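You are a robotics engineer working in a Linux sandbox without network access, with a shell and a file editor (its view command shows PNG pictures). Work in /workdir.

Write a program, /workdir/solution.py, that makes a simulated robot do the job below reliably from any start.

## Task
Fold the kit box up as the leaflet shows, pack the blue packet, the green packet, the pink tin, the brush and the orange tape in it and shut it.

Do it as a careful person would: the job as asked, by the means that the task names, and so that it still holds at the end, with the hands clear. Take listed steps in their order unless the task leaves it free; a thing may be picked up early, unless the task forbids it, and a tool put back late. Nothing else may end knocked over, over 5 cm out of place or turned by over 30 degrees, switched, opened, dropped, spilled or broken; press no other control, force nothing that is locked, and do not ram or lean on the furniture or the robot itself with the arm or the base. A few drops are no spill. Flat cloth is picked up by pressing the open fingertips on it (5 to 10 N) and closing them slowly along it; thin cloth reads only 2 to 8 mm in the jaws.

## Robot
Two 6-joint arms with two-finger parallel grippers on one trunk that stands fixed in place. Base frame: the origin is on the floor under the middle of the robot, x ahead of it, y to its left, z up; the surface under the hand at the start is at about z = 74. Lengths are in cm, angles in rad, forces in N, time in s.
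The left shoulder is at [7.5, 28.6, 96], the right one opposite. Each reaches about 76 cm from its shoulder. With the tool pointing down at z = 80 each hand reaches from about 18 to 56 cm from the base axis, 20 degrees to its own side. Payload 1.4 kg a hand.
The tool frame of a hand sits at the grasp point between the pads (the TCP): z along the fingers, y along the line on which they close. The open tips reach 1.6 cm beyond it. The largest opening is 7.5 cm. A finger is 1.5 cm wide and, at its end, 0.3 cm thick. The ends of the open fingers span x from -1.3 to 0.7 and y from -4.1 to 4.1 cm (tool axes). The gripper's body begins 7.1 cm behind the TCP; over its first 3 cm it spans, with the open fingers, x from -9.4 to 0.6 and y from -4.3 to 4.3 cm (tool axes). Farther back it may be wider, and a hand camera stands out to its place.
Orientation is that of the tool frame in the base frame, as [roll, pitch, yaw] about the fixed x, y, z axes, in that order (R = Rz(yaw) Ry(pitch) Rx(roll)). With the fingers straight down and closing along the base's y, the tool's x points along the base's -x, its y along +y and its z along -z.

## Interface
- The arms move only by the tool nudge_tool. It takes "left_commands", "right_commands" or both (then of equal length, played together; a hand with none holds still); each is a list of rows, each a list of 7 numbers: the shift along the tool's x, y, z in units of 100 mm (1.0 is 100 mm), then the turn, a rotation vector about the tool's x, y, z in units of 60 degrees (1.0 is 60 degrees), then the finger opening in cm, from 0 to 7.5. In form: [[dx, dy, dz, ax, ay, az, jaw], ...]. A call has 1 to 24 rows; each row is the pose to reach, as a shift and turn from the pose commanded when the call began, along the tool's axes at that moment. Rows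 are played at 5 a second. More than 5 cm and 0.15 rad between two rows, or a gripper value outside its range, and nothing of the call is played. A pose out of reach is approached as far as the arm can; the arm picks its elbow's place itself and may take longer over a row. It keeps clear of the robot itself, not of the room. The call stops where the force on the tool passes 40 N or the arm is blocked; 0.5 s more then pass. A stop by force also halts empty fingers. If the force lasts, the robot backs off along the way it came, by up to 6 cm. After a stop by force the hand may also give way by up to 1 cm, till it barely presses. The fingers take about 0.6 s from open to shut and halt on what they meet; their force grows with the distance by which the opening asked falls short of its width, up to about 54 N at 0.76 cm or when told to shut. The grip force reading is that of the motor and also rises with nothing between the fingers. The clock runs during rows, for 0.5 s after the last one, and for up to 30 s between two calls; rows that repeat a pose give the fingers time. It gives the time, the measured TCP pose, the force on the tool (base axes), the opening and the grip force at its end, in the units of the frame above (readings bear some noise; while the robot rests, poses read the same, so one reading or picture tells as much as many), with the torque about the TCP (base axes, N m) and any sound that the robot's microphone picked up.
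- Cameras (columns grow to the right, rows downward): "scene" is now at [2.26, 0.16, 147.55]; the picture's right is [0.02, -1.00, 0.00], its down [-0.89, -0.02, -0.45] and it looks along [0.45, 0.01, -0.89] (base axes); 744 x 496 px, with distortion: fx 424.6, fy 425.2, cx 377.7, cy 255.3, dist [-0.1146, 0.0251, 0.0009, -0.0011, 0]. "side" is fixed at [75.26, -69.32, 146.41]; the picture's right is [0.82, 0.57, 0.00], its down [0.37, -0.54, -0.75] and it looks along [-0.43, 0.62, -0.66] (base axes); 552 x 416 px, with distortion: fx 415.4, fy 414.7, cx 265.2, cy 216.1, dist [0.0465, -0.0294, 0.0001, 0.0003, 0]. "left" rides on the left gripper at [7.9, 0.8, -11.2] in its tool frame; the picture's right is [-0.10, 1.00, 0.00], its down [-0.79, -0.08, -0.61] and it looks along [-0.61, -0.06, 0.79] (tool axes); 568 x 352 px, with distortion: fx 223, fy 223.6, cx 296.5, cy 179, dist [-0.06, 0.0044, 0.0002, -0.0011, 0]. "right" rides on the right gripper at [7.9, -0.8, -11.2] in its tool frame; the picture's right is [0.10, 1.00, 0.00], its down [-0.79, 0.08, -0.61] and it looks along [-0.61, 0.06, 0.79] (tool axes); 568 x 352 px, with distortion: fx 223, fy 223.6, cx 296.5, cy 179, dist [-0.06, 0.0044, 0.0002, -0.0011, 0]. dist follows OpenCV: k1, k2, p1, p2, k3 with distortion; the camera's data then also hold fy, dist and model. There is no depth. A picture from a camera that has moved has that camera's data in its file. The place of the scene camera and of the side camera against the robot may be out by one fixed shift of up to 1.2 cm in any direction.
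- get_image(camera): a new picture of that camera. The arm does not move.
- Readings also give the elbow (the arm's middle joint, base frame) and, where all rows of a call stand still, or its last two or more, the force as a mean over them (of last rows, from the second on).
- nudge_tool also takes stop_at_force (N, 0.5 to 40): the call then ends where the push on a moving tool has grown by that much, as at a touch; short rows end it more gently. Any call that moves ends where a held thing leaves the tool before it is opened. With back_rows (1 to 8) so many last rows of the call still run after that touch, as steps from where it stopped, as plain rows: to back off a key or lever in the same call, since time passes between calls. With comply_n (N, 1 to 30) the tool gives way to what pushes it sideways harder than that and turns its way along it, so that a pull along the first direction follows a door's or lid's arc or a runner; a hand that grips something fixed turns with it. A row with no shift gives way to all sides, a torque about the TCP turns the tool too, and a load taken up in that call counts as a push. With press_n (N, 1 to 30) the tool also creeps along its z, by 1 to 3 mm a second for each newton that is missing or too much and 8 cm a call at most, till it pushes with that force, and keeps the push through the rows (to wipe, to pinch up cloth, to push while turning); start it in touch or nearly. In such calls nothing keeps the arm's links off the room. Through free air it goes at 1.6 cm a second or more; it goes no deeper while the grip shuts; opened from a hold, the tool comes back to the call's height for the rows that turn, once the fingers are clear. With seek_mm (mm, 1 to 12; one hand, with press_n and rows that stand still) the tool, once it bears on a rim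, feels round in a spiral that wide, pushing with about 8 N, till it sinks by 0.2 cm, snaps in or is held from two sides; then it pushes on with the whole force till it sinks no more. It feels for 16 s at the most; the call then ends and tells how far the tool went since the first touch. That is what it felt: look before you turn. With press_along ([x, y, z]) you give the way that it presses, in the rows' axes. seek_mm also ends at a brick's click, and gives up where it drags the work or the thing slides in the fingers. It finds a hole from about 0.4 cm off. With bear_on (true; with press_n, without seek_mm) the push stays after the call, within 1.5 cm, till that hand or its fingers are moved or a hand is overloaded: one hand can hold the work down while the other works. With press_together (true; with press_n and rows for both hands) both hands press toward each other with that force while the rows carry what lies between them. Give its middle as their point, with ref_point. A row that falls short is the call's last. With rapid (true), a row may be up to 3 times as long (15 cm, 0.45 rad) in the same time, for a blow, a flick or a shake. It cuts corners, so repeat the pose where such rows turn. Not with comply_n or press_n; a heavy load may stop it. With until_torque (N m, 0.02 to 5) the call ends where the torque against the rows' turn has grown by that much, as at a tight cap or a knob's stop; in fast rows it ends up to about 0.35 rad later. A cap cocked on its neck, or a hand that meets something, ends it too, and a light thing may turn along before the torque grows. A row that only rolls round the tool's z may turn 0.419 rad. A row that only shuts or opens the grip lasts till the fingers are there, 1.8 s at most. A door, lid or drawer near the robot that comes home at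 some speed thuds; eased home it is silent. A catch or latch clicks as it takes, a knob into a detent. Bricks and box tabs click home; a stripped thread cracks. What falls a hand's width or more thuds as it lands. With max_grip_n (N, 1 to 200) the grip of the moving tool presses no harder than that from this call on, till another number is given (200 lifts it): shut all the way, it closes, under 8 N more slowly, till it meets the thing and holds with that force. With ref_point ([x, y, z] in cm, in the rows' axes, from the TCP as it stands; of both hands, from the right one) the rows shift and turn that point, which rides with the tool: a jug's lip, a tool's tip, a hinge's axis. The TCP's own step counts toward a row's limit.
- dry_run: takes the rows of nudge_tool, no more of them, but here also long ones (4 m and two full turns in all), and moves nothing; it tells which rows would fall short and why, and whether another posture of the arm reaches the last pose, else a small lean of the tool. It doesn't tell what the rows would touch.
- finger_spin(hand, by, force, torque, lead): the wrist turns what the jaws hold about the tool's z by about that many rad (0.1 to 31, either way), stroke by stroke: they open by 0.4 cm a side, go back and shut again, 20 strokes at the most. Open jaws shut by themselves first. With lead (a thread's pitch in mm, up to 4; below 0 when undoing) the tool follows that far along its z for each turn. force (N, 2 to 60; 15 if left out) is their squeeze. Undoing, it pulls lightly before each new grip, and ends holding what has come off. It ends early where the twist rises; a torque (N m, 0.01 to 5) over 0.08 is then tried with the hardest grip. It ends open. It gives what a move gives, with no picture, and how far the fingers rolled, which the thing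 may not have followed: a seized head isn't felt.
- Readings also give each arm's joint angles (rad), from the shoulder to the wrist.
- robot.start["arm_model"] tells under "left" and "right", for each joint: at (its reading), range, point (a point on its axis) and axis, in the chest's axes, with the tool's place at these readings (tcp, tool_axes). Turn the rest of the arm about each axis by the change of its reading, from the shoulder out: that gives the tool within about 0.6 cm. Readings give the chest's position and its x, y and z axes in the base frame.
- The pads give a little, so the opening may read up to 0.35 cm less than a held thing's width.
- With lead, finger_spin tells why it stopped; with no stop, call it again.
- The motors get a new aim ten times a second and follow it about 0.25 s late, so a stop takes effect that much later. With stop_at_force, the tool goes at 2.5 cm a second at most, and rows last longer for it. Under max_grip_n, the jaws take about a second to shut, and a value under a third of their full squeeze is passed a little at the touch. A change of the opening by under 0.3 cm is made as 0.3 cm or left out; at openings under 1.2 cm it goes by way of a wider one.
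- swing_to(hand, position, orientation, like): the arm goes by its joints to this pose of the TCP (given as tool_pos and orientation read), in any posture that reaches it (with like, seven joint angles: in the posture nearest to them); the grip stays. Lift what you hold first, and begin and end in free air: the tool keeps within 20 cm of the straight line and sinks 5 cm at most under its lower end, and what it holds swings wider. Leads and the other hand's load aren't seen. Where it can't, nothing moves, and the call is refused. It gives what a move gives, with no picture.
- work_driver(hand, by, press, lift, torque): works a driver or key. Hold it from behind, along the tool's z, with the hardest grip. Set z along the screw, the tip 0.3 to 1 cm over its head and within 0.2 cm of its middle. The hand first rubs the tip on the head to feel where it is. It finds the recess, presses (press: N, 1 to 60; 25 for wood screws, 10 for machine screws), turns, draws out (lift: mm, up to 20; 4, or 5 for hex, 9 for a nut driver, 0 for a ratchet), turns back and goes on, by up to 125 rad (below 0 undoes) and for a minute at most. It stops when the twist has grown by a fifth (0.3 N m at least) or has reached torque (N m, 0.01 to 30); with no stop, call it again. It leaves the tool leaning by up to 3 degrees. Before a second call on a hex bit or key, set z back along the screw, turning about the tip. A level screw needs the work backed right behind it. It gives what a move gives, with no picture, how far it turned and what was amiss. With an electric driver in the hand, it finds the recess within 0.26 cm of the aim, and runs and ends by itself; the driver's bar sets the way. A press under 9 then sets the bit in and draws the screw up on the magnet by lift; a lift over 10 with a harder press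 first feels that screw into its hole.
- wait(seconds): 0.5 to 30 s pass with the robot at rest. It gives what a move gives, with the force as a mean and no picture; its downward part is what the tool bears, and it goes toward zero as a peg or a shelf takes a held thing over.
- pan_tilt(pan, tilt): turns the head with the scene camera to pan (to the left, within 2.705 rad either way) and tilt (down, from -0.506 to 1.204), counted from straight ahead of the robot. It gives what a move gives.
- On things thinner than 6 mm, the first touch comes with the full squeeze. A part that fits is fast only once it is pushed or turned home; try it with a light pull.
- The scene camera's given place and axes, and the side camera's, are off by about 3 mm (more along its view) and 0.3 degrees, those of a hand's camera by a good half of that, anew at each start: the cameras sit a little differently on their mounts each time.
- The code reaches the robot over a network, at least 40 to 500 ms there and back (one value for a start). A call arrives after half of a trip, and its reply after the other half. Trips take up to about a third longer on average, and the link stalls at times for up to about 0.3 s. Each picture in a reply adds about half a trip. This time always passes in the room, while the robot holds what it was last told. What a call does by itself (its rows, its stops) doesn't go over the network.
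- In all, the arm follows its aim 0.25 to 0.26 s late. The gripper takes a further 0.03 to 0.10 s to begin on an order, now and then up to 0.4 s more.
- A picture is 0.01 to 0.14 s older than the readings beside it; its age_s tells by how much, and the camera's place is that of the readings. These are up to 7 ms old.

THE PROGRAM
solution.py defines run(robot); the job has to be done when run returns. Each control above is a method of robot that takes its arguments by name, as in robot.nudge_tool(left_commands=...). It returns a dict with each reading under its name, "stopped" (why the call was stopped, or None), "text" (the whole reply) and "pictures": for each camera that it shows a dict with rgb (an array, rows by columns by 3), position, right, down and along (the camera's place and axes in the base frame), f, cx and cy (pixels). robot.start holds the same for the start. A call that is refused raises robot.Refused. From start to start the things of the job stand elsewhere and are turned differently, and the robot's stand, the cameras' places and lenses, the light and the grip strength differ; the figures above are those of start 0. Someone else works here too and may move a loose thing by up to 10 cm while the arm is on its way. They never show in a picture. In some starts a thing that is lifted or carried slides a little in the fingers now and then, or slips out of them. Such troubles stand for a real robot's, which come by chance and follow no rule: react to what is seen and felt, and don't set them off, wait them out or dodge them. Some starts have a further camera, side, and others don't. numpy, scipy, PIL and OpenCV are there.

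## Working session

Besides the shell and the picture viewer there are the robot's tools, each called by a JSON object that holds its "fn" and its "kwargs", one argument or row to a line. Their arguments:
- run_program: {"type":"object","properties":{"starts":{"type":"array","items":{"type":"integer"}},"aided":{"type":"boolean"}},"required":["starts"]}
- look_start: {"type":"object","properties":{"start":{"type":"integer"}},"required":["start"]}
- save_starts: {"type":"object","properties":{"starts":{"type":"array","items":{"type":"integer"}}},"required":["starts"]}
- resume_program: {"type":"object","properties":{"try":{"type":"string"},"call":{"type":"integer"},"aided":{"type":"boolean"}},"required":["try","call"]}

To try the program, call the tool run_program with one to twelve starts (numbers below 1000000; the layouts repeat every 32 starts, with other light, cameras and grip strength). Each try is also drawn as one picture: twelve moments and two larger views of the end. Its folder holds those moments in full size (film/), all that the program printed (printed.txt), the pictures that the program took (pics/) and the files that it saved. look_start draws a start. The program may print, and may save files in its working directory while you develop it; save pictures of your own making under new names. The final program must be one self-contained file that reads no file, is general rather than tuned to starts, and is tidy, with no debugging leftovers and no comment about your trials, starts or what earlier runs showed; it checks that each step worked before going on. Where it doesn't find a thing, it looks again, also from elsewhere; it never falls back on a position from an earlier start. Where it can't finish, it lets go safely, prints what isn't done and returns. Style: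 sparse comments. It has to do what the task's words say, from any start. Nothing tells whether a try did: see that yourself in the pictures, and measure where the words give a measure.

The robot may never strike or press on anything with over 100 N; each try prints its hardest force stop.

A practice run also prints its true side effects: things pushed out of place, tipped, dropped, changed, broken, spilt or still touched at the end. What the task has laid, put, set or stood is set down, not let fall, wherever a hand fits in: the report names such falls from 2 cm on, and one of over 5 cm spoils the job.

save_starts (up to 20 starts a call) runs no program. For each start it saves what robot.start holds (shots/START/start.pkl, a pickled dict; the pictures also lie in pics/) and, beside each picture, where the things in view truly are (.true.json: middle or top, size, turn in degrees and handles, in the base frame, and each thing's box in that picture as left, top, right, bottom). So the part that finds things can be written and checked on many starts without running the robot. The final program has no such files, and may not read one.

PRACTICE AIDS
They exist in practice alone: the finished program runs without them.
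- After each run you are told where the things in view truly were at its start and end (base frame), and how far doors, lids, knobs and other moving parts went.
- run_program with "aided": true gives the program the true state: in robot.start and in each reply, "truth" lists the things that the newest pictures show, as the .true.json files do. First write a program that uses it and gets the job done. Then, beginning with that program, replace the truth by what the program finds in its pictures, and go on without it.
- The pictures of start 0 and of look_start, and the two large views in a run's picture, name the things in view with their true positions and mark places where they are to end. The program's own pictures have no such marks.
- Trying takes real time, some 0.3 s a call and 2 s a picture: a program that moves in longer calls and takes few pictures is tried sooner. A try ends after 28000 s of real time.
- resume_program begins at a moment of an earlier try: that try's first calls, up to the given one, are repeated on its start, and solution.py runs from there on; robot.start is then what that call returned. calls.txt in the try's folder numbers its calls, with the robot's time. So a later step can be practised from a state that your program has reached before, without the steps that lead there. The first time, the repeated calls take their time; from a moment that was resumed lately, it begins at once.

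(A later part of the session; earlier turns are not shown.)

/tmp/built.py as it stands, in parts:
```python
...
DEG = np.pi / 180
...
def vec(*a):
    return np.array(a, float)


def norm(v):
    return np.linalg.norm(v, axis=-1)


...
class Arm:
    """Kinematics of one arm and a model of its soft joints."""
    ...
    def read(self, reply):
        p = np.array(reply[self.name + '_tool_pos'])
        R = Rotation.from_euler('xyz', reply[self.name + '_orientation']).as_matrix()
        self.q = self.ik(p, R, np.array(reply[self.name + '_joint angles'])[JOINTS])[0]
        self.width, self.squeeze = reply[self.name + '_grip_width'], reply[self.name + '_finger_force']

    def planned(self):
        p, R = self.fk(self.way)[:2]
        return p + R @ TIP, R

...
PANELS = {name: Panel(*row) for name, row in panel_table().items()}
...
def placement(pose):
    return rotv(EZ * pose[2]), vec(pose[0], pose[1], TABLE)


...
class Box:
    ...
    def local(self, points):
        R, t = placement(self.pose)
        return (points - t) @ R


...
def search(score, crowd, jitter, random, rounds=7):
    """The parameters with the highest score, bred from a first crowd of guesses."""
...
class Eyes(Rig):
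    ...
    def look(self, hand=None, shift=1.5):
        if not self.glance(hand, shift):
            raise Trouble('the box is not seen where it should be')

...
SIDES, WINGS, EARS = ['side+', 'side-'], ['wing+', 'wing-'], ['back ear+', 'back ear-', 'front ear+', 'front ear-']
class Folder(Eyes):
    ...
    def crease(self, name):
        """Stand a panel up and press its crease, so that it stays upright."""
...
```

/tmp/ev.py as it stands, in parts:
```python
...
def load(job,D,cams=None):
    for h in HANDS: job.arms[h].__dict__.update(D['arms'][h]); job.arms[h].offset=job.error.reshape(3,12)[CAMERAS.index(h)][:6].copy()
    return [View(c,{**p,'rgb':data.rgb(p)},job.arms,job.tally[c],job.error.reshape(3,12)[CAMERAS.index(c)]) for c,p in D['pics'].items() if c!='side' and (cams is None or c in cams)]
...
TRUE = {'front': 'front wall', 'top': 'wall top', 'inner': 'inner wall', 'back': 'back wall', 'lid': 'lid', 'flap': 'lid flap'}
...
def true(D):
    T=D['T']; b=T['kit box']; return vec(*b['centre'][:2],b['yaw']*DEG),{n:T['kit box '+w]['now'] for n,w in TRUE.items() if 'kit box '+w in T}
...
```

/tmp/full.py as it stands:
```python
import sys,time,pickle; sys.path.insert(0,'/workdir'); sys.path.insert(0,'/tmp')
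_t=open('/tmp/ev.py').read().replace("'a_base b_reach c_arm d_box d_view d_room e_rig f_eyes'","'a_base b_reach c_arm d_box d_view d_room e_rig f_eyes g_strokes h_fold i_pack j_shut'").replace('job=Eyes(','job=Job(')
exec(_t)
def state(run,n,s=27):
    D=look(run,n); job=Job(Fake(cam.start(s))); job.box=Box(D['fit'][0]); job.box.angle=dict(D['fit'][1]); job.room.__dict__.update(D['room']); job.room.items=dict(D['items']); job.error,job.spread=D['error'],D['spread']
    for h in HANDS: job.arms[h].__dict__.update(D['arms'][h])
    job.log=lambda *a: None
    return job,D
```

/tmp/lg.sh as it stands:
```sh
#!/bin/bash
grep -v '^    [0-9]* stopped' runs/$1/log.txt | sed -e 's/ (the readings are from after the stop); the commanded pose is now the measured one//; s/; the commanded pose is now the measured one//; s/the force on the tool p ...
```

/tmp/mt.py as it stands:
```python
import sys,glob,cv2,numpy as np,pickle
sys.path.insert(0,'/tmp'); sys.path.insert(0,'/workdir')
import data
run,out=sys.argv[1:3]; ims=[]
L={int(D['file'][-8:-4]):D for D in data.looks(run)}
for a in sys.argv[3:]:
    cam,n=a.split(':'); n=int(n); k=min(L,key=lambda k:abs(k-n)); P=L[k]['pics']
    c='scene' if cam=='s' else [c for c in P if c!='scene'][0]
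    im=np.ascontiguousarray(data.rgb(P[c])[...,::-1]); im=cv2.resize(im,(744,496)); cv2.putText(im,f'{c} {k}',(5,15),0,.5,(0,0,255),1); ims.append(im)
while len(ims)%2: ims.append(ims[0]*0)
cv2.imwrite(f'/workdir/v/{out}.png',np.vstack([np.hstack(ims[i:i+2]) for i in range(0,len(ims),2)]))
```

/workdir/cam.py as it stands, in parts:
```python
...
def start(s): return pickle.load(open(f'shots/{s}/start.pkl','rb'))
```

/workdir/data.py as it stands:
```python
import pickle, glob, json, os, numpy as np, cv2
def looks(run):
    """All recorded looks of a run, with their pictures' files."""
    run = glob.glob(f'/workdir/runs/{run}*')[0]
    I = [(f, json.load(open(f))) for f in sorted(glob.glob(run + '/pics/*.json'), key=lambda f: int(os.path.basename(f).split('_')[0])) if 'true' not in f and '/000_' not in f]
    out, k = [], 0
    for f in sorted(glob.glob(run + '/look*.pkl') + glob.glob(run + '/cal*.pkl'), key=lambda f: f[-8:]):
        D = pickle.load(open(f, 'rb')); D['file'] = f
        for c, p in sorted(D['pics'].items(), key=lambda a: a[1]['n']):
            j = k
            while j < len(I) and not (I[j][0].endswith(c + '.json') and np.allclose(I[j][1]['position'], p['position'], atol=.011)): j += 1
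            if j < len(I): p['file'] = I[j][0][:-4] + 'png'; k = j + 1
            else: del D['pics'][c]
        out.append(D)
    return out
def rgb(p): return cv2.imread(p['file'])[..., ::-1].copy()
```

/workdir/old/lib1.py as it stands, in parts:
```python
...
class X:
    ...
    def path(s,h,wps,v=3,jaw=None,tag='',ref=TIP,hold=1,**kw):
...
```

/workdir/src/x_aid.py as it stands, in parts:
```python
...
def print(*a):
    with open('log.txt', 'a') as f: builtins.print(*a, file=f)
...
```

```bash
cd /workdir; cat > /tmp/e3.py <<'E'
exec(open('/tmp/full.py').read())
run=sys.argv[1]; lo=int(sys.argv[2]); names=sys.argv[3].split(',')
for n,D in look(run,0).items():
    if n>=lo:
        T=true(D)[1]; print(n,' '.join('%s %.0f/%.0f%s'%(k,D['fit'][1][k],T.get(k,-99),'' if n-D['fresh'].get('kit box '+TRUE[k],0)<4 else '~') for k in names), 'tilt',D['T']['kit box']['tilt'])
E
python3 /tmp/e3.py 133_start79 680 "back ear+,back ear-,side+,side-,back,lid"; grep -a lifted runs/133_*/log.txt | tr -s ' ' | cut -c1-140; /tmp/lg.sh 133_start79 200 | grep -a "back ear"
```

```text
680 back ear+ 74/78 back ear- 85/88 side+ 90/89 side- 90/89 back 0/0 lid 0/-0~ tilt 0
685 back ear+ 74/78~ back ear- 85/88 side+ 90/89 side- 90/89 back 0/0 lid 0/-0~ tilt 0
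690 back ear+ 76/78 back ear- 84/88 side+ 90/89 side- 90/89 back 0/0 lid 0/-0 tilt 0
695 back ear+ 75/78 back ear- 84/88 side+ 90/89 side- 90/89 back 0/-0 lid 0/0 tilt 0
701 back ear+ 78/79 back ear- 84/89 side+ 90/91 side- 90/89 back 0/-0 lid 0/0 tilt 0
707 back ear+ 78/79 back ear- 84/89 side+ 90/91 side- 90/89 back 0/-0~ lid 0/0~ tilt 0
713 back ear+ 78/79 back ear- 84/89 side+ 90/91 side- 90/89 back 0/-0~ lid 0/-0 tilt 0
719 back ear+ 78/79~ back ear- 84/89 side+ 90/89 side- 90/89 back 3/-0~ lid 6/7 tilt 0
722 back ear+ 78/79~ back ear- 84/89~ side+ 90/89 side- 90/89 back 3/-0~ lid 6/7 tilt 0
728 back ear+ 78/79~ back ear- 84/89 side+ 90/89 side- 90/89 back 2/-0~ lid 8/8 tilt 0
731 back ear+ 78/79~ back ear- 84/89~ side+ 90/89 side- 90/89 back 2/-0~ lid 8/8 tilt 0
737 back ear+ 78/79~ back ear- 84/89 side+ 90/89 side- 90/89 back 3/-0~ lid 9/10 tilt 0
741 back ear+ 78/79~ back ear- 84/89~ side+ 90/89 side- 90/89 back 3/-0~ lid 10/10 tilt 0
750 back ear+ 78/79~ back ear- 84/139 side+ 90/89~ side- 90/89~ back 89/-0~ lid 57/111 tilt 0
759 back ear+ 78/97 back ear- 84/89 side+ 90/89 side- 90/89 back 111/33~ lid 79/66 tilt 0
762 back ear+ 78/97 back ear- 84/89 side+ 90/89 side- 90/89 back 110/33~ lid 79/66 tilt 0
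769 back ear+ 78/97 back ear- 84/89 side+ 90/89 side- 90/89 back 110/33~ lid 79/66 tilt 0
runs/133_start64/log.txt:618 1410s lifted l m2.1 | [42. -6. 0.] [-0.7 -0.4 0.2] bac 12~13 lid 12/10 w- 95/90
runs/133_start67/log.txt:746 1572s lifted l m3.0 | [41. 5. 10.] bac 12~14 w- 90/90
runs/133_start69/log.txt:803 1609s lifted l m2.9 | [42. -2. -0.] [-0. -0.4 -1.3] bac 10~62 lid 6/4 fla 57/59
runs/133_start72/log.txt:715 1457s lifted l m3.6 | [40. -4. -5.] bac 13~14
runs/133_start74/log.txt:658 1360s lifted l m1.3 | [42. -3. 7.] [-0.1 -0.3 -0.3] top 90/80 bac 14~15 lid 11/10
runs/133_start75/log.txt:618 1433s lifted l m1.1 | [45. -4. 10.] bac 11~12 lid 8/7
runs/133_start76/log.txt:785 1566s lifted l m1.0 | [44. -6. 5.] [ 0.7 -0.5 -0.1] top 90/83 bac 11~13
runs/133_start77/log.txt:651 1355s lifted l m3.4 | [40. 0. 1.] bac 7~7
runs/133_start79/log.txt:719 1466s lifted l m3.1 | [37. -2. 3.] [ 0.3 0.3 -0.1] bac 3~3 lid 6/7
runs/133_start79/log.txt:728 1481s lifted l m3.1 | [37. -2. 4.] 
runs/133_start79/log.txt:737 1496s lifted l m2.9 | [37. -2. 4.] [ 0.4 0.3 -0.3] lid 9/10
runs/133_start82/log.txt:648 1316s lifted l m1.0 | [42. -0. 13.] [-0.9 0.5 0. ] bac 9~10 lid 8/7
258 504s ear l m1.1 back ear+ [170.] | [39 10 -8.] [0.2 0.4 0 ] s+ 82/82 be+ 80/79
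274 539s ear l m0.1 back ear- [170.] | [39 10 -8.] [0.1 0.3 -0.2] be- 87/89
701 1427s ear r m0.0 back ear+ [65.] | [37 -1 3.] [0.5 0.3 0.4] s- 90/89
```

```bash
cd /workdir; cat > /tmp/e4.py <<'E'
import glob,pickle,sys,re,os
exec(open('/tmp/full.py').read())
for f in sorted(glob.glob('/workdir/ck/1[23]*_pack.pkl')):
    D=pickle.load(open(f,'rb')); run=os.path.basename(f)[:-9]; T=D['T']
    log=open('/workdir/runs/%s/log.txt'%run).read()
    L=[re.sub(r'.*\]','',l).strip()[:40] for l in log.split('\n') if 'lifted' in l]
    print(run,' '.join('%.0f/%.0f'%(D['box']['angle'][k],T['kit box '+TRUE[k]]['now']) for k in EARS),len(L),L[:1], log.count('shutting the lid:'), [re.search(r'ear\S \[(\d+)',l)[1] for l in log.split('\n') if re.search(r's ear .*back ear\+',l)])
E
python3 /tmp/e4.py
```

```text
122_start34 81/84 84/88 90/90 90/90 1 ['bac 12~14 w- 94/90'] 0 ['162', '170']
122_start39 78/81 84/88 90/90 90/90 1 ['bac 15~14 lid 8/9 w- 95/90'] 0 ['170']
122_start41 79/83 86/89 90/90 90/90 1 ['bac 10~11 w- 97/90'] 0 ['170', '170']
122_start46 77/80 83/88 90/90 90/90 1 ['bac 12~13 lid 8/7 w- 98/90'] 0 ['150', '150', '170']
122_start49 79/83 82/88 90/90 90/90 1 ['bac 12~14 lid 10/8'] 0 ['170']
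122_start63 82/85 84/88 90/90 90/90 1 ['bac 13~15'] 0 ['162', '162']
133_start64 84/87 86/86 90/90 90/90 1 ['bac 12~13 lid 12/10 w- 95/90'] 0 ['150', '170']
133_start67 75/79 86/88 90/90 90/90 1 ['bac 12~14 w- 90/90'] 0 ['162', '170', '170', '170']
133_start69 84/86 85/88 90/90 90/90 1 ['bac 10~62 lid 6/4 fla 57/59'] 4 ['170', '170']
133_start72 83/86 82/86 90/90 90/90 1 ['bac 13~14'] 0 ['150', '170']
133_start74 83/86 84/87 90/90 90/90 1 ['top 90/80 bac 14~15 lid 11/10'] 0 ['150', '170']
133_start75 81/83 86/89 90/90 90/90 1 ['bac 11~12 lid 8/7'] 0 ['170']
133_start76 82/84 88/87 90/90 90/90 1 ['top 90/83 bac 11~13'] 0 ['150', '170']
133_start77 77/81 84/88 90/90 90/90 1 ['bac 7~7'] 0 ['170']
133_start79 74/78 85/88 90/90 90/90 3 ['bac 3~3 lid 6/7'] 1 ['170', '65']
133_start82 79/82 84/88 90/90 90/90 1 ['bac 9~10 lid 8/7'] 0 ['162']
```

```bash
cd /workdir; cat src/d_room.py; python3 /tmp/mt.py 133_start83 a s:186 s:197 s:207 s:216; cat > /tmp/e5.py <<'E'
exec(open('/tmp/full.py').read())
run=sys.argv[1]; lo,hi=int(sys.argv[2]),int(sys.argv[3]); name=sys.argv[4]
for n,D in look(run,0).items():
    if lo<=n<=hi: print(n,D['items'].get(name),D['T'][name]['centre'],n-D['fresh'][name],D['fit'][0],'near %.1f left %.1f'%(D['room']['near'],D['room']['left']))
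E
python3 /tmp/e5.py 133_start83 150 235 'orange tape'
```

```text
# ---------------------------------------------------------------- the table and what is on it

# length, width, height of the coloured part, tone
ITEMS = {'blue packet': (8., 4.5, 1.8, (-.3, .45)), 'green packet': (6.5, 4., 1.8, (-.26, -1.)), 'pink tin': (4.6, 4.6, .5, (.6, .3)),
         'brush': (8., 3., 1.8, (.12, -.2)), 'orange tape': (5., 5., 1.8, (.52, -.6))}
CELL, LEVEL = .25, TABLE + .9
CHART = np.stack(np.meshgrid(np.arange(10, 112, CELL), np.arange(-76, 76, CELL), 0., indexing='ij'), -1)[:, :, 0]
SHEET, SLOPE = (42.5, 31.5), 75 * DEG                    # the leaflet on its stand


def disc(radius):
    return cv2.getStructuringElement(cv2.MORPH_ELLIPSE, (2 * int(radius / CELL) + 1,) * 2)


def opened(chart, radius):
    return cv2.morphologyEx(np.float32(chart), cv2.MORPH_OPEN, disc(radius))


def closed(chart, radius):
    return cv2.morphologyEx(np.float32(chart), cv2.MORPH_CLOSE, disc(radius))


def on_sheet(across, up):
    return along(across, EY) + along(up, vec(np.cos(SLOPE), 0, np.sin(SLOPE)))


def placed(points, poses):
    return points @ np.swapaxes(spin(EZ, poses[..., 2]), -1, -2) + (poses * vec(1, 1, 0) + TABLE * EZ)[..., None, :]


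def charted(view, points):
    """The cells of the chart, as pixels, in front of which a view shows the points."""
    shadow = view.C + along((view.C[2] - LEVEL) / np.maximum(view.C[2] - points[..., 2], 1), points - view.C)
    return (shadow - CHART[0, 0])[..., 1::-1] / CELL


def girth(name, grow=0.):
    """Points round an item's foot."""
    length, width = ITEMS[name][:2]
    round_ = along(np.cos(np.arange(24) * np.pi / 12), EX) + along(np.sin(np.arange(24) * np.pi / 12), EY)
    return (round_ if length == width else round_ / abs(round_).max(1)[:, None]) * (vec(length, width, 0) / 2 + grow)


class Room:
    """The table's edges, the leaflet's pose and those of the items, as last seen."""

    def __init__(self):
        self.near, self.far, self.right, self.left = -99., 199., -199., 199.
        self.leaflet, self.items, self.handled, self.stowed = None, {}, set(), set()
        self.bare = np.zeros(CHART.shape[:2], np.uint8)

    def survey(self, view, random):
        self.bare |= opened(view.likeness(CHART + TABLE * EZ, 1) > .3, 1.) > 0
        count, labels, stats = cv2.connectedComponentsWithStats(self.bare)[:3]
        top = CHART[(stats[:, 4] > 1500)[labels] & (labels > 0)]
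        if len(top) < 8000:
            return False
        (self.near, self.right, _), (self.far, self.left, _) = np.percentile(top, (.05, 99.95), axis=0)

        w, (across, up) = SHEET[0] / 2, grid(np.linspace(-1, 1, 15), (.4, 1.2, 3, 7, 12, 18))
        edge, rise = grid((-1, 1), np.arange(1, 14))
        paper = np.vstack([on_sheet(across * (w - .5), up), on_sheet(edge * (w - 1.3), rise)])
        around = np.vstack([on_sheet(across * w, 0) - along(up / 4 + .3, EX), on_sheet(edge * (w + .7), rise)])

        def score(poses):
            seen = view.likeness(placed(paper, poses), 1)
            beside = view.likeness(placed(around, poses), 1)
            return beside.clip(-.3).sum(1) - np.maximum(seen, 3 * seen).sum(1) - 999 * (poses[:, 0] > self.far - 10)

        crowd = random.uniform((self.near + 20, self.right + w, -.4), (self.far - 10, self.left - w, .4), (1500, 3))
        pose, best = search(score, crowd, vec(1.5, 2, .06), random, 9)
        if best > 150:
            self.leaflet = pose
        return self.leaflet is not None

    def evidence(self, view, box):
        """For each item a chart of what speaks for it (1) and against it (-1)."""
        pixels = view.pixels(CHART + LEVEL * EZ)
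        tone, light, free = pick(view.tone, pixels), pick(view.maps, pixels)[..., 2], pick(np.float32(~view.robot), pixels) > .9

        def behind(shapes):
            mask = np.zeros(light.shape, np.uint8)
            for corners in shapes:
                cv2.fillConvexPoly(mask, cv2.convexHull(np.round(charted(view, corners)).astype(np.int32)), 1)
            return cv2.dilate(mask, disc(.4)) > 0

        R, t = stacked_frames(box.pose, box.angles())
        panels = [panel.corners @ R.T + t for panel, R, t in zip(PANELS.values(), R[0], t[0])]
        free &= ~behind([np.maximum(corners, (0, -999, TABLE + 2.5)) for corners in panels if corners[:, 2].max() > TABLE + 3])
        x, y = CHART[..., 0], CHART[..., 1]
        around = behind([placed(on_sheet(*grid(vec(-.5, .5) * SHEET[0], (0, SHEET[1]))), self.leaflet)])
        around |= (x < self.near - 4) | (x > self.far) | (y < self.right) | (y > self.left)
        tones = np.vstack([[item[3] for item in ITEMS.values()], TONES * vec(1, 1.2, 1)[:, None]])
        off = dict(zip([*ITEMS, 'grey', 'card', 'table'], norm(tone - tones[:, None, None].astype(np.float32))))
        grey, brush = off.pop('grey'), off.pop('brush')
        signs = {name: np.clip((np.min([v for n, v in off.items() if n != name], 0) - off[name]) / .15, -1, 1) for name in off}
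        coloured = np.max([signs[name] for name in ITEMS if name in signs], 0) > 0
        bare = free & (off['table'] < .15)
        dark = np.median(light[bare]) - light if bare.any() else 0 * light
        ground = opened(light, .4)
        sunken = (closed(ground, 1.8) - ground) * ('brush' in self.handled)
        signs = {name: signs[name] * np.clip((grey - .08) / .12, 0, 1) for name in ITEMS if name in signs}
        signs = {name: np.maximum(sign, 2 * closed(sign > .1, 2.2) - 1) for name, sign in signs.items()}
        signs['brush'] = np.where(behind(panels), (sunken - .2) / .1, np.minimum((off['table'] - .19) / .07, (dark - .1) / .1)).clip(-1, 1)
        signs['brush'][(closed(coloured, 1.) > 0) | (x < self.near) | ('brush' in self.stowed) & ~behind(panels[:1])] = -1
        return {name: smooth(np.where(around, -1, sign) * free, 1.) for name, sign in signs.items()}

    def spot(self, view, box, random):
        """The poses of the items that a view shows well enough, on the table or on the card."""
        found = {}
        for name, signs in self.evidence(view, box).items():
            height = ITEMS[name][2]
            points = np.array([[girth(name, grow) + z * EZ for z in (1.8 - height, 1.8)] for grow in (-1, -.45, .45, .9)])

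            def marks(poses):
                seen = pick(signs, charted(view, placed(points.reshape(-1, 3), poses))).reshape(-1, *points.shape[:-1]).min(2)
                return seen[:, :2].mean((1, 2)), -seen[:, 2:].mean((1, 2))

            peaks, crowd = smooth(signs, 4) - smooth(signs, 12) / 2, []
            for k in range(4):
                i, j = np.unravel_index(peaks.argmax(), peaks.shape)
                crowd.append(CHART[i, j] + random.normal(size=(60, 3)) * vec(.8, .8, 3))
                peaks[max(i - 16, 0):i + 16, max(j - 16, 0):j + 16] = -9
            pose = search(lambda poses: np.average(marks(poses), 0, (3, 2)), np.vstack(crowd), vec(.5, .5, .15), random, 8)[0]
            inside, outside = marks(pose[None])
            if inside > .12 and outside > .35 and inside + outside > 1.05:
                found[name] = pose
        return found

    def gap(self, balls):
        """The gap between covered arms and the leaflet or the wall beside the table."""
        gaps = self.left - 2 - balls[..., 1]
        if self.leaflet is not None:
            R, t = placement(self.leaflet)
            x, y, z = np.moveaxis((balls - t) @ R, -1, 0)
            beyond = np.stack([z * np.cos(SLOPE) - x * np.sin(SLOPE), abs(y) - SHEET[0] / 2, z - SHEET[1]], -1)
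            gaps = np.minimum(gaps, norm(beyond.clip(0)) + np.minimum(beyond.max(-1), 0))
        return (gaps - RADII).min(-1) - .5

    def footing(self, tip, R, jaw, force):
        """How well the table bears fingertips that press down, or feel their way along it."""
        inside = tip[..., 0] - self.near - 1.5 - abs(R[..., 0, 1]) * jaw / 2
        return np.where((force[..., 2] < -2.5) & (tip[..., 2] < TABLE + 2.5), 2 * inside, 9).min(-1)

    def rim_gap(self, points):
        """How far points are inside the table's edges and in front of the leaflet."""
        R, t = placement(self.leaflet)
        (x, y), (ahead, aside) = points.T[:2], ((points - t) @ R).T[:2]
        return np.minimum.reduce([x - self.near, self.left - y, y - self.right, np.maximum(-ahead, abs(aside) - SHEET[0] / 2)])

    def top(self, name, pose):
        return placed(np.vstack([girth(name), 0 * EZ]) + 1.8 * EZ, pose)

    def loose(self, skip=()):
        return np.vstack([self.top(name, pose) for name, pose in self.items.items() if name not in skip] + [np.zeros((0, 3))])

    def poise(self, rims, pose, contents):
        """How much nearer to the table's edge the box could safely lie."""
        return min(rims[:, 0].mean() - 6, pose[0] - (9 if contents else 6)) - self.near

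    def fit(self, rims, contents):
        """How much room the box has to spare, on the table and among the things."""
        low, loose = rims[rims[:, 2] < TABLE + 2.5][::2, :2], self.loose(contents)[:, :2]
        berth = .8 + np.clip(5 - (loose[:, 0] - self.near), 0, 4)
        return min(self.rim_gap(np.maximum(rims, (self.near + 9, -999, 0))).min() - 1.5, (norm(low[:, None] - loose) - berth).min(initial=9))
152 [35.15 36.   -1.56] [34.9, 36.3, 74.9] 0 [41.09  0.73 -0.46] near 24.2 left 64.2
157 [35.18 36.04  0.13] [34.9, 36.3, 74.9] 0 [41.04  0.79 -0.46] near 24.2 left 64.2
163 [35.21 36.1   0.62] [34.9, 36.3, 74.9] 0 [41.16  0.88 -0.46] near 24.2 left 64.2
173 [35.23 36.08  0.08] [34.9, 36.3, 74.9] 0 [40.78  0.48 -0.45] near 24.2 left 64.2
176 [35.21 36.09  2.97] [34.9, 36.3, 74.9] 0 [40.79  0.48 -0.45] near 24.2 left 64.2
186 [35.2  36.09 -3.05] [34.9, 36.3, 74.9] 0 [40.62  0.18 -0.45] near 24.2 left 64.2
190 [35.14 35.98  1.84] [34.9, 36.3, 74.9] 0 [40.58  0.07 -0.45] near 24.2 left 64.2
197 [25.74 40.83 -1.95] [25.4, 41.1, 74.9] 0 [36.58  9.   -0.17] near 24.2 left 64.2
200 [25.7  40.87  4.62] [25.4, 41.1, 74.9] 0 [36.55  9.01 -0.17] near 24.2 left 64.2
207 [25.7  40.92 -5.76] [25.3, 41.1, 74.9] 0 [38.4   8.99 -0.17] near 24.2 left 64.2
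211 [25.75 40.92  4.47] [25.3, 41.1, 74.9] 0 [38.36  9.08 -0.18] near 24.2 left 64.2
216 [25.75 40.92  4.47] [25.3, 41.1, 74.9] 0 [38.43  9.04 -0.17] near 24.2 left 64.2
223 [25.75 40.92  4.47] [26.5, 39.0, 2.3] 0 [38.24  9.3  -0.09] near 24.2 left 64.2
226 [25.75 40.92  4.47] [26.5, 39.0, 2.3] 0 [38.23  9.32 -0.09] near 24.2 left 64.2
232 [25.75 40.92  4.47] [26.5, 39.0, 2.3] 0 [38.17  9.75 -0.06] near 24.2 left 64.2
```

View /workdir/v/a.png

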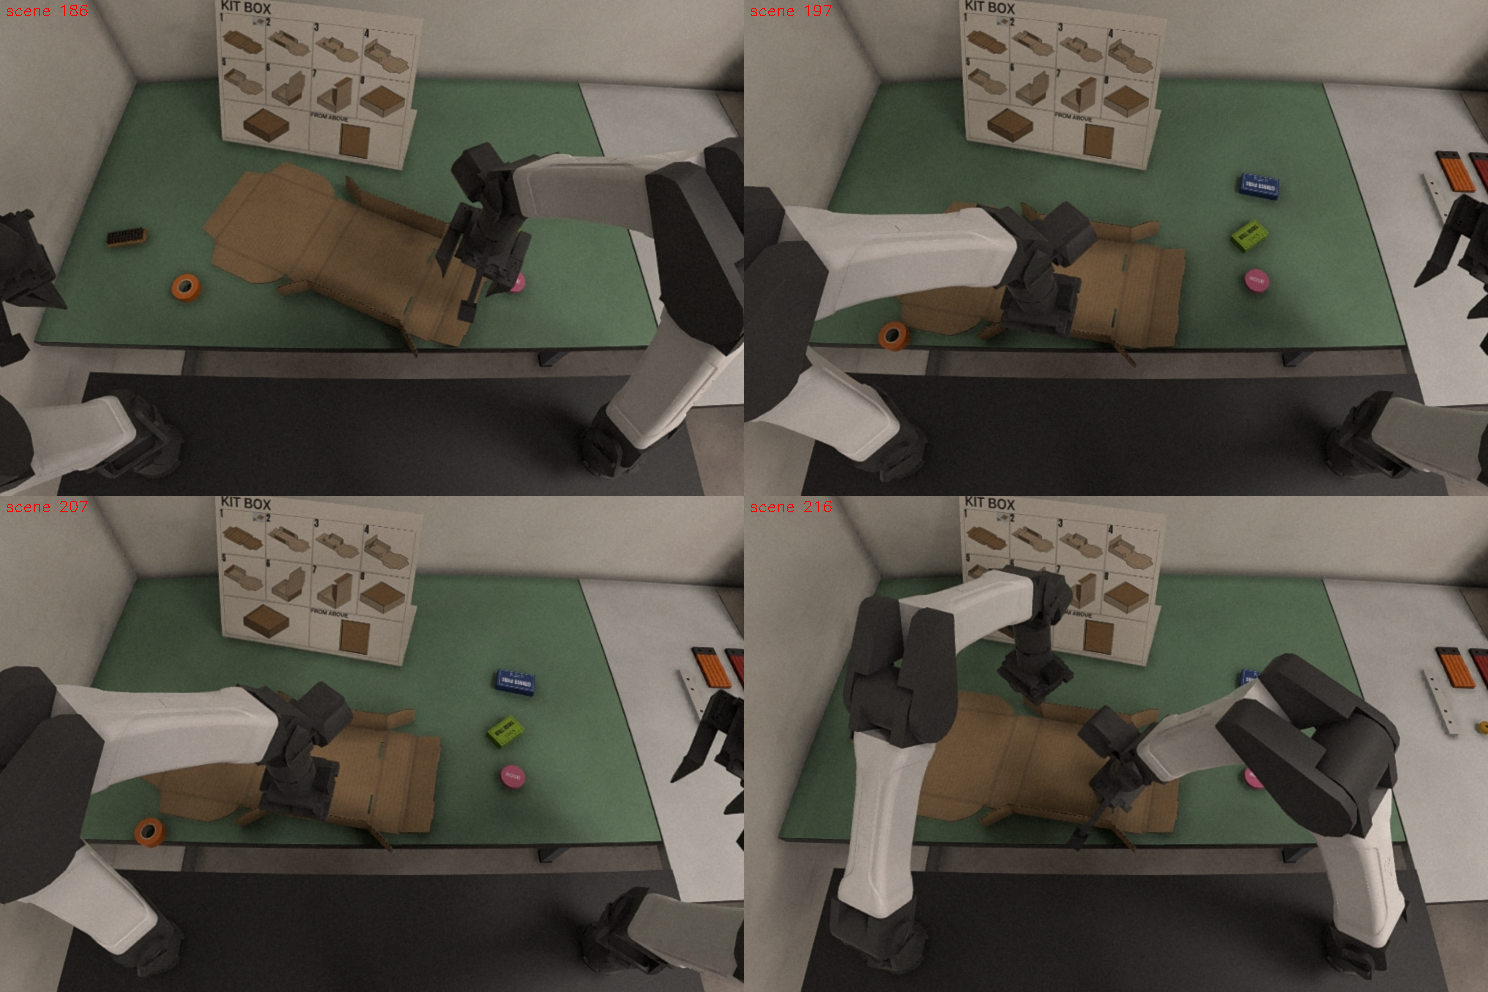

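```bash
cd /workdir; cat src/b_reach.py; sed -n 1,30p src/a_base.py; cat /tmp/q2.py; cat mk.sh mkfinal.sh
```

```text
# ---------------------------------------------------------------- reach and clearance

LOW, HIGH = vec(-2.58, -1.54, .3, -1.54, .03, -2.06), vec(3.02, 2.06, 3.05, 1.54, 3.11, 2.06)
# x, y, z, radius, share of the jaw's opening in y
BALLS = np.array([[-4.4, 0, -12, 3.2, 0], [7.9, 0, -11.2, 2.2, 0], [3, 0, -12, 1, 0], [-4.4, 0, -16.7, 3.6, 0]] +
                 [[x, y * s, z, r, k * s] for s in (1, -1) for x, y, z, r, k in
                  ((-1.2, 2.6, -8.6, 2.5, 0), (-7.6, 2.6, -8.6, 2.5, 0), (-1.3, .8, -2.8, 1.9, .5),
                   (-1.2, 1.3, -5.8, 2, .5), (-5.2, 1.3, -5.8, 2, .5))])
RADII = np.r_[BALLS[:, 3], 4.2, 4.5, 4, 4.5, 6.5, 7]
HULL = np.array([[7.9, 0, -11.2, 2.8, 0], [-4.4, 0, -16.7, 4, 0]] +
                [[x, y * s, z, r, k * s] for s in (1, -1) for x, y, z, r, k in
                 ((-9.4, 4.3, -7.1, 1, 0), (.6, 4.3, -7.1, 0, 0), (-8, 2.8, -5.8, .5, .5), (.7, 2.8, -5.8, 0, .5))])


def pitched(out, angle):
    return along(np.sin(angle), out) + along(np.cos(angle), EZ)


def on_hand(table, tip, R, jaw):
    local = table[:, :3] - TIP + along(np.asarray(jaw)[..., None] * table[:, 4], EY)
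    return tip[..., None, :] + local @ np.swapaxes(R, -1, -2)


def posture(side, tip, R):
    """Nominal joint angles, spare reach (cm) and points on the forearm for arrays of fingertip poses."""
    z, x = R[..., 2], R[..., 0]
    w = tip - 4.41 * x - 18.25 * z
    turn = np.arctan2(w[..., 1] - 30 * side, w[..., 0] - 6)
    out = along(np.cos(turn), EX) + along(np.sin(turn), EY)
    n = cross(EZ, out)
    pitch = np.arctan2(dot(z, out), z[..., 2]) % (2 * np.pi)
    link = pitched(out, pitch)
    wrist, shoulder = w - 7.39 * link, vec(6, 30 * side, 96) + 2 * out
    a, b = dot(wrist - shoulder, out), wrist[..., 2] - 96
    d = np.hypot(a, b)
    bend = np.arccos(np.clip((d * d - 26.4 ** 2 - 25.22 ** 2) / (2 * 26.4 * 25.22), -1, 1))
    lift = np.arctan2(a, b) - np.arctan2(25.22 * np.sin(bend), 26.4 + 25.22 * np.cos(bend))
    inward = cross(n, link)
    q = np.stack([-side * turn, lift, bend + .242, pitch - lift - bend - .242,
                  np.pi / 2 + side * np.arcsin(np.clip(dot(z, n), -1, 1)),
                  -side * np.arctan2(dot(cross(inward, x), z), dot(inward, x))], -1)
    spare = np.minimum(51.3 - d, 20 * np.minimum(q - LOW, HIGH - q).min(-1))
    elbow = shoulder + 26.4 * pitched(out, lift)
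    return q, spare, np.stack([w - 5 * inward] + [wrist + (elbow - wrist) * t for t in (0, .25, .5, .75, 1)], -2)


def tip_pose(side, q):
    """The inverse of posture."""
    turn, lift, bend, pitch, yaw, roll = np.moveaxis(q, -1, 0)
    out = along(np.cos(turn), EX) + along(-side * np.sin(turn), EY)
    n, link = cross(EZ, out), pitched(out, lift + bend + pitch)
    z = along(np.sin(yaw), link) - along(side * np.cos(yaw), n)
    x = turned(spin(z, -side * roll), cross(n, link))
    w = vec(6, 30 * side, 96) + 2 * out + 26.4 * pitched(out, lift) + 25.22 * pitched(out, lift + bend - .242) + 7.39 * link
    return w + 4.41 * x + 18.25 * z, frame(z, x)


def covering(tip, R, jaw, forearm):
    return np.concatenate([on_hand(BALLS, tip, R, jaw), forearm], -2)


def plate_gap(balls):
    return (np.hypot(np.maximum(balls[..., 0] - 16, 0), np.maximum(balls[..., 2] - 90, 0)) - RADII).min(-1) - 1


def arm_gap(balls, others):
    """Gap between arrays of covered arms and one list of covered arms."""
    others, radii = others.reshape(-1, 3), np.resize(RADII, others.size // 3)
    square = dot(balls, balls)[..., None] + dot(others, others) - 2 * balls @ others.T
    return ((np.sqrt(np.maximum(square, 0)) - radii).min(-1) - RADII).min(-1)


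def floor_gap(tip, R, jaw):
    return (on_hand(HULL, tip, R, jaw)[..., 2] - HULL[:, 3]).min(-1) - TABLE


def hand_gap(tip, R, jaw, points):
    """A lower bound of the distance from the hand to the nearest of the points."""
    x, y, z = np.moveaxis((points - tip[..., None, :]) @ R, -1, 0)
    y, back = abs(y), -z
    wide = y - np.asarray(jaw)[..., None] / 2
    finger = np.maximum.reduce([x - .65, (-x - .65 - back) * .71, -x - 8, -wide, (wide - .3 - .34 * back) * .95, z, back - 8.7])
    body = np.maximum.reduce([x - .6, -x - 9.4, y - 4.3, 8.7 - back, back - 22])
    camera = np.maximum.reduce([x - 10.2, -x, y - 2.8, 10.4 - back, back - 15.5])
    return np.minimum(np.minimum(finger, body), camera).min(-1, initial=99.)


def strained(tip, R, force):
    """Roughly the pose to command so that the fingertips push with that force; and the wrist's twist."""
    lever = R @ vec(4.41, 0, 21.1)
    twist = cross(lever, force) / 900
    return tip + cross(twist, lever) + .2 * force, rotv(twist) @ R, norm(twist)


def leanings(limit, step=10, rolls=24):
    """Tool orientations that point down within so many degrees."""
    a, b, roll = grid(*[np.arange(-limit, limit + 1, step)] * 2, np.arange(rolls) * 2 * np.pi / rolls)
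    return (rotv((along(a, EX) + along(b, EY)) * DEG) @ spin(EZ, roll) @ frame(-EZ, -EX))[np.hypot(a, b) <= limit + 3]


def key(tip, R, jaw=0., force=(0, 0, 0), moment=(0, 0, 0)):
    """A waypoint: fingertip pose, opening and the push that the hand is to exert there."""
    return [np.asarray(v, float) for v in (tip, R, jaw, force, moment)]


class Stroke:
    """Alternative runs of waypoints, as arrays over (alternative, waypoint)."""

    def __init__(self, keys, cost=0., end=0., **traits):
        shapes = ((3,), (3, 3), (), (3,), (3,))
        n = np.broadcast_shapes((1,), *[v.shape[:v.ndim - len(s)] for k in keys for v, s in zip(k, shapes)])
        self.tip, self.R, self.jaw, self.force, self.moment = (
            np.stack([np.broadcast_to(k[i], n + s) for k in keys], 1) for i, s in enumerate(shapes))
        self.cost, self.end, self.index = np.zeros(n) + cost, np.zeros(n) + end, np.arange(n[0])
        self.__dict__.update(traits)

    def only(self, chosen):
        new = Stroke.__new__(Stroke)
        new.__dict__ = {name: v[chosen] for name, v in self.__dict__.items()}
        return new

    def moved(self, R, t):
        new = self.only(slice(None))
        new.tip, new.R, new.force, new.moment = self.tip @ R.T + t, R @ self.R, self.force @ R.T, self.moment @ R.T
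        return new

    def keys(self, i=0):
        return [key(*k) for k in zip(self.tip[i], self.R[i], self.jaw[i], self.force[i], self.moment[i])]

    def balls(self, side):
        poses = (self.tip, self.R), strained(self.tip, self.R, self.force)[:2]
        return np.concatenate([covering(tip, R, self.jaw, posture(side, tip, R)[2]) for tip, R in poses], 1)

import re

import numpy as np
import cv2
from scipy.spatial.transform import Rotation

DEG = np.pi / 180
EX, EY, EZ = np.eye(3)
HANDS = ('left', 'right')
OTHER = dict(left='right', right='left')
TABLE = 74.
TIP = np.array([0.05, 0., 1.6])


class Trouble(Exception):
    """A step that did not work."""


class Cramped(Trouble):
    """A step that the arms cannot do with the box where it is."""


def vec(*a):
    return np.array(a, float)


def norm(v):
    return np.linalg.norm(v, axis=-1)




class Trial(Dev, Job):
    skip = True; steps = False
    def seat(self, *a):
        if self.skip:
            arm = a[0]; u = placement(self.box.pose)[0][:, 0]; tip = arm.pose()[0]
            for k in range(3):
                if arm.width > 1: self.move(arm, [key(tip, a[1], 0, up * EZ, moment * u) for moment, up in ((110, 3), (-90, -5), (0, 0))], step=.5, may_slip=4)
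            return
        return super().seat(*a)
    def move(self, arm, keys, **o):
        if not (self.steps and o.get('may_slip') == 3): return super().move(arm, keys, **o)
        for k in keys:
            super().move(arm, [k], **o); T = self.robot.angles(); p, R = arm.pose(); b = Box(self.box.pose)
            ends = [b.local(p + s * arm.width / 2 * R[:, 1])[1:] for s in (1, -1)]; ends.sort(key=lambda e: e[0])
            f, t, s = T['front'], T['front'] + T['top'], T['front'] + T['top'] + T['inner']
            hinge = (PANELS['front'].crease + 5.05 * heading(180 - f) + .7 * heading(180 - t))[1:]
            print('  f%.0f t%.0f slope %.0f w%.1f sq%.0f' % (f, T['top'], s, arm.width, arm.squeeze), ends[0], ends[1], 'along %.1f over %.1f' % ((ends[1] - hinge) @ heading(180 - s)[1:], (ends[1] - hinge) @ heading(270 - s)[1:]), 'ears %.0f %.0f' % (T['front ear+'], T['front ear-']))


def run(robot):
    job = at_any(Trial, robot, [('122_start53', 387), ('122_start55', 407), ('122_start40', 359), ('122_start45', 324), ('122_start34', 410)], SIDES)
    try:
        job.tuck(); job.steps = True; job.tuck(); job.steps = False; job.tuck(); job.skip = False; job.tuck()
    except Exception:
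        import traceback; print(traceback.format_exc()[-300:])
#!/bin/bash
cd /workdir/src; cat a_base.py b_reach.py c_arm.py d_box.py d_view.py d_room.py e_rig.py f_eyes.py g_strokes.py h_fold.py i_pack.py j_shut.py x_aid.py ${1:-x_main.py} > ../solution.py; cd ..; python3 -c "import solution"
#!/bin/bash
cd /workdir/src; cat a_base.py b_reach.py c_arm.py d_box.py d_view.py d_room.py e_rig.py f_eyes.py g_strokes.py h_fold.py i_pack.py j_shut.py z_run.py | grep -v '^ *self\.log(' > ../solution.py; cd ..; python3 -c "import solution"
```

```bash
cd /workdir; cat > /tmp/e6.py <<'E'
import glob,pickle,sys,re,os
exec(open('/tmp/full.py').read())
rows=[]
for d in sorted(glob.glob('/workdir/runs/1[23][23]_start*')):
    for l in open(d+'/log.txt'):
        m=re.match(r'(\d+) \d+s ear (\w) m(\S+) (\w+ ear.) \[(\d+)',l)
        if not m: continue
        n=int(m[1]); name=m[4]; D=pickle.load(open(d+'/look%04d.pkl'%n,'rb')); hand='left' if m[2]=='l' else 'right'
        prev=max(f for f in glob.glob(d+'/look*.pkl') if int(f[-8:-4])<n); P=pickle.load(open(prev,'rb'))
        a=Arm(hand,cam.start(27)); a.__dict__.update(D['arms'][hand]); tip,R=a.planned(); box=Box(D['fit'][0]); R=placement(box.pose)[0].T@R; tip=box.local(tip)
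        p=PANELS[name]; c=vec(np.sign(p.crease[0])*10.15,p.crease[1],0); out=(tip-c)*vec(1,1,0)
        rows.append((int(m[5]),int(np.sign(R[:,0]@out)),round(np.arcsin(R[2,0])/DEG/7)*7,round(norm(out),1),round(true(P)[1][name]),round(true(D)[1][name]),name,hand[0],m[3],d[-11:]))
for r in sorted(rows):
    if r[0]>=150: print(*r[:8],end=' | ')
E
python3 /tmp/e6.py | fold -w 4000
```

```text
150 1 -7 4.2 -32 78 back ear+ l | 150 1 -7 4.4 -32 78 back ear+ l | 150 1 -7 4.5 -31 79 back ear+ l | 150 1 0 4.3 -37 76 front ear+ r | 150 1 0 4.3 -34 77 front ear+ r | 150 1 0 4.4 73 79 front ear+ r | 150 1 0 4.5 -37 78 front ear+ r | 150 1 0 4.5 -29 77 front ear+ r | 150 1 0 4.5 77 81 back ear+ l | 150 1 0 4.6 -37 76 back ear+ l | 150 1 0 4.6 -30 77 back ear+ l | 150 1 0 4.6 -27 78 back ear+ l | 150 1 0 4.7 -31 77 back ear+ l | 150 1 7 4.5 -36 75 front ear+ r | 150 1 7 4.6 -36 77 front ear+ r | 162 -1 0 4.1 -36 84 back ear- l | 162 1 0 4.5 -36 80 back ear+ l | 162 1 0 4.5 80 86 back ear+ l | 162 1 0 4.9 78 86 back ear+ l | 162 1 7 3.2 -32 73 front ear+ r | 162 1 7 3.4 -37 74 back ear+ l | 162 1 7 3.6 -36 73 back ear+ l | 162 1 7 3.7 79 84 back ear+ l | 162 1 7 4.5 -36 83 back ear+ l | 162 1 14 3.5 -38 69 back ear+ l | 170 -1 -14 3.7 -31 85 back ear- r | 170 -1 -14 4.1 -31 87 back ear- r | 170 -1 -14 4.3 -31 87 back ear- r | 170 -1 -14 4.4 -29 88 back ear- r | 170 -1 -14 4.5 -37 88 back ear- r | 170 -1 -7 4.6 49 88 back ear- l | 170 -1 -7 4.6 50 88 back ear- l | 170 -1 0 4.2 -6 89 front ear- r | 170 -1 0 4.3 49 88 front ear- r | 170 -1 0 4.4 -7 89 back ear- l | 170 -1 0 4.4 -6 90 back ear- l | 170 -1 0 4.5 -9 89 back ear- l | 170 -1 0 4.5 -8 89 back ear- l | 170 -1 0 4.5 -6 89 back ear- l | 170 -1 0 4.5 -6 90 front ear- r | 170 -1 0 4.5 49 88 back ear- l | 170 -1 0 4.5 77 88 front ear+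 r | 170 -1 0 4.6 -37 89 back ear- l | 170 -1 0 4.6 49 88 front ear- r | 170 -1 0 4.6 50 88 front ear- r | 170 -1 7 4.2 -37 89 front ear- r | 170 -1 7 4.3 -36 88 front ear- r | 170 -1 7 4.3 -36 89 front ear- r | 170 -1 7 4.4 -37 88 front ear- r | 170 -1 7 4.4 -36 89 front ear- r | 170 -1 7 4.5 -29 89 back ear- l | 170 -1 7 4.5 -27 89 back ear- l | 170 -1 7 4.5 -7 90 back ear- l | 170 -1 7 4.5 -6 89 back ear- l | 170 -1 7 4.5 -6 89 front ear- r | 170 -1 7 4.5 -5 88 front ear- r | 170 -1 7 4.6 -37 89 back ear- l | 170 -1 7 4.6 -28 89 front ear- r | 170 -1 7 4.6 -9 89 front ear- r | 170 -1 7 4.6 -7 89 back ear- l | 170 -1 7 4.6 -7 89 front ear- r | 170 -1 7 4.6 -6 90 front ear- r | 170 -1 7 4.6 66 90 front ear+ r | 170 -1 7 4.7 -29 91 back ear- l | 170 -1 7 4.8 -8 88 front ear- r | 170 -1 7 4.8 -8 89 front ear- r | 170 -1 14 4.2 -28 89 front ear- r | 170 -1 14 4.2 -28 89 front ear- r | 170 -1 14 4.4 -28 89 front ear- r | 170 -1 14 4.5 -37 89 back ear- l | 170 -1 14 4.5 -32 90 front ear- r | 170 -1 14 4.5 -8 89 back ear- l | 170 -1 14 4.6 -37 89 front ear- r | 170 1 0 2.8 -36 79 front ear+ r | 170 1 0 2.8 -30 76 front ear+ r | 170 1 0 3.2 -30 81 front ear+ r | 170 1 0 3.3 -29 80 front ear+ r | 170 1 0 3.5 76 86 front ear+ r | 170 1 0 3.8 -28 78 back ear+ l | 170 1 0 3.9 -30 82 back ear+ l | 170 1 0 4.0 -35 84 front ear+ r | 170 1 0 4.0 -28 76 back ear+ l | 170 1 0 4.0 66 81 front ear+ r | 170 1 0 4.1 74 86 back ear+ l | 170 1 0 4.2 -36 84 back ear+ l | 170 1 0 4.2 -30 85 front ear+ r | 170 1 0 4.2 78 87 back ear+ l | 170 1 0 4.3 -37 85 front ear+ r | 170 1 0 4.3 -36 84 back ear+ l | 170 1 0 4.3 75 85 back ear+ l | 170 1 0 4.3 76 84 back ear+ l | 170 1 0 4.3 77 87 front ear+ r | 170 1 0 4.4 -36 85 back ear+ l | 170 1 0 4.4 -29 85 front ear+ r | 170 1 0 4.4 73 85 back ear+ l |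 170 1 0 4.4 78 88 back ear+ l | 170 1 0 4.5 -38 85 front ear+ r | 170 1 0 4.5 -36 85 front ear+ r | 170 1 0 4.5 -28 86 front ear+ r | 170 1 0 4.5 75 86 front ear+ r | 170 1 0 4.6 77 87 back ear+ l | 170 1 0 4.6 78 87 back ear+ l | 170 1 0 4.6 79 87 back ear+ l | 170 1 0 4.6 80 89 back ear+ l | 170 1 0 4.7 79 88 back ear+ l | 170 1 7 2.9 -36 77 front ear+ r | 170 1 7 3.1 -35 80 front ear+ r | 170 1 7 3.2 -27 81 front ear+ r | 170 1 7 3.3 -34 80 front ear+ r | 170 1 7 3.4 78 82 front ear+ r | 170 1 7 3.6 -37 79 back ear+ l | 170 1 7 3.8 -33 75 back ear+ l | 170 1 7 3.9 -31 79 back ear+ l | 170 1 7 3.9 69 80 back ear+ l | 170 1 7 4.1 -36 83 back ear+ l | 170 1 7 4.1 68 82 back ear+ l | 170 1 7 4.1 76 85 back ear+ l | 170 1 7 4.1 77 87 front ear+ r | 170 1 7 4.2 -34 81 back ear+ l 
| 170 1 14 3.0 -27 66 front ear+ r | 170 1 14 3.8 80 80 back ear+ l | 
```

```bash
cd /workdir; awk '$1>112 && $1<330' runs/133_start65/forces.txt | grep -a "stopped\|^32\|^31" | cut -c1-220; for s in 64 67 69 72 76 77 82; do grep -a stopped runs/133_start$s/forces.txt | cut -c1-185; done; cat src/c_arm.py | sed -n 60,129p
```

```text
            q = new
        return q, float(np.sqrt(e @ e))

    def read(self, reply):
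        p = np.array(reply[self.name + '_tool_pos'])
        R = Rotation.from_euler('xyz', reply[self.name + '_orientation']).as_matrix()
        self.q = self.ik(p, R, np.array(reply[self.name + '_joint angles'])[JOINTS])[0]
        self.width, self.squeeze = reply[self.name + '_grip_width'], reply[self.name + '_finger_force']

    def planned(self):
        p, R = self.fk(self.way)[:2]
        return p + R @ TIP, R

    def balls(self):
        poses = self.planned(), (self.aim[0] + self.aim[1] @ TIP, self.aim[1])
        return np.array([covering(tip, R, self.jaw, posture(self.side, tip, R)[2]) for tip, R in poses])

    def lose_track(self, cmd):
        self.cmd, self.aim, self.goal = cmd, self.fk(cmd)[:2], None
        self.force = np.zeros(6)
        self.way, self.lost = self.true_q(), True

    def torques(self, q, force):
        """Joint torques of the arm's weight and of a push by the tool."""
        p, R, P, A = self.fk(q)
        mass = vec(0, 1.2, 1., .45, .35, .6) * 9.8
        at = np.array([P[0], (P[1] + P[2]) / 2, (P[2] + P[3]) / 2, P[4], P[5], p + R @ vec(-4, 0, -8)])
        moment = np.cumsum((mass[:, None] * at)[::-1], 0)[::-1] - np.cumsum(mass[::-1])[::-1, None] * P
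        weight = (cross(moment, -EZ) * A).sum(1) / 100
        return weight, (cross(A, p + R @ TIP - P) @ force[:3] + A @ force[3:]) / 100

    def hidden(self, q, force, rub):
        """True joint angles minus read ones."""
        weight, push = self.torques(q, force)
        return self.offset + FLEX * (weight - push) - PLAY * rub

    def true_q(self):
        return self.q + self.hidden(self.q, self.force, self.rub)

    def pose(self):
        p, R = self.fk(self.true_q())[:2]
        return p + R @ TIP, R

    def lag(self):
        """Joint torques that the motors exert beyond the arm's weight."""
        return (self.cmd - self.q) * STIFF

    def felt(self):
        """The push of the tool, as the joints' deflection shows it."""
        p, R, P, A = self.fk(self.q)
        weight, push = self.torques(self.q, self.force)
        drag = DRAG + LOAD_DRAG * abs(push - weight)
        J = cross(A, p + R @ TIP - P) / 100 / drag[:, None]
        return np.linalg.lstsq(J, self.lag() / drag - self.rub, rcond=None)[0]

    def commands(self, track):
        """Motor aims for a list of (true joint angles, push): deflection and friction are added in."""
        out, last, rub = [], self.q if self.goal is None else self.goal, self.rub
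        for theta, force in track:
            weight, push = self.torques(theta, force)
            for again in range(2):
                push = push / max(1., ((abs(push) + DRAG + LOAD_DRAG * abs(push - weight)) / STIFF)[:3].max() / BLOCKED)
            q = theta - self.offset - FLEX * (weight - push)
            rub = np.clip(rub + (q - last) / (0.12 * DEG), -1, 1)
            last = q
            drag = DRAG + LOAD_DRAG * abs(push - weight)
            out.append(np.clip(q + PLAY * rub + (push + rub * drag) / STIFF, self.lo + .004, self.hi - .004))
        self.rub, self.goal, self.force, self.way = rub, last, np.array(track[-1][1], float), track[-1][0]
        return out
```

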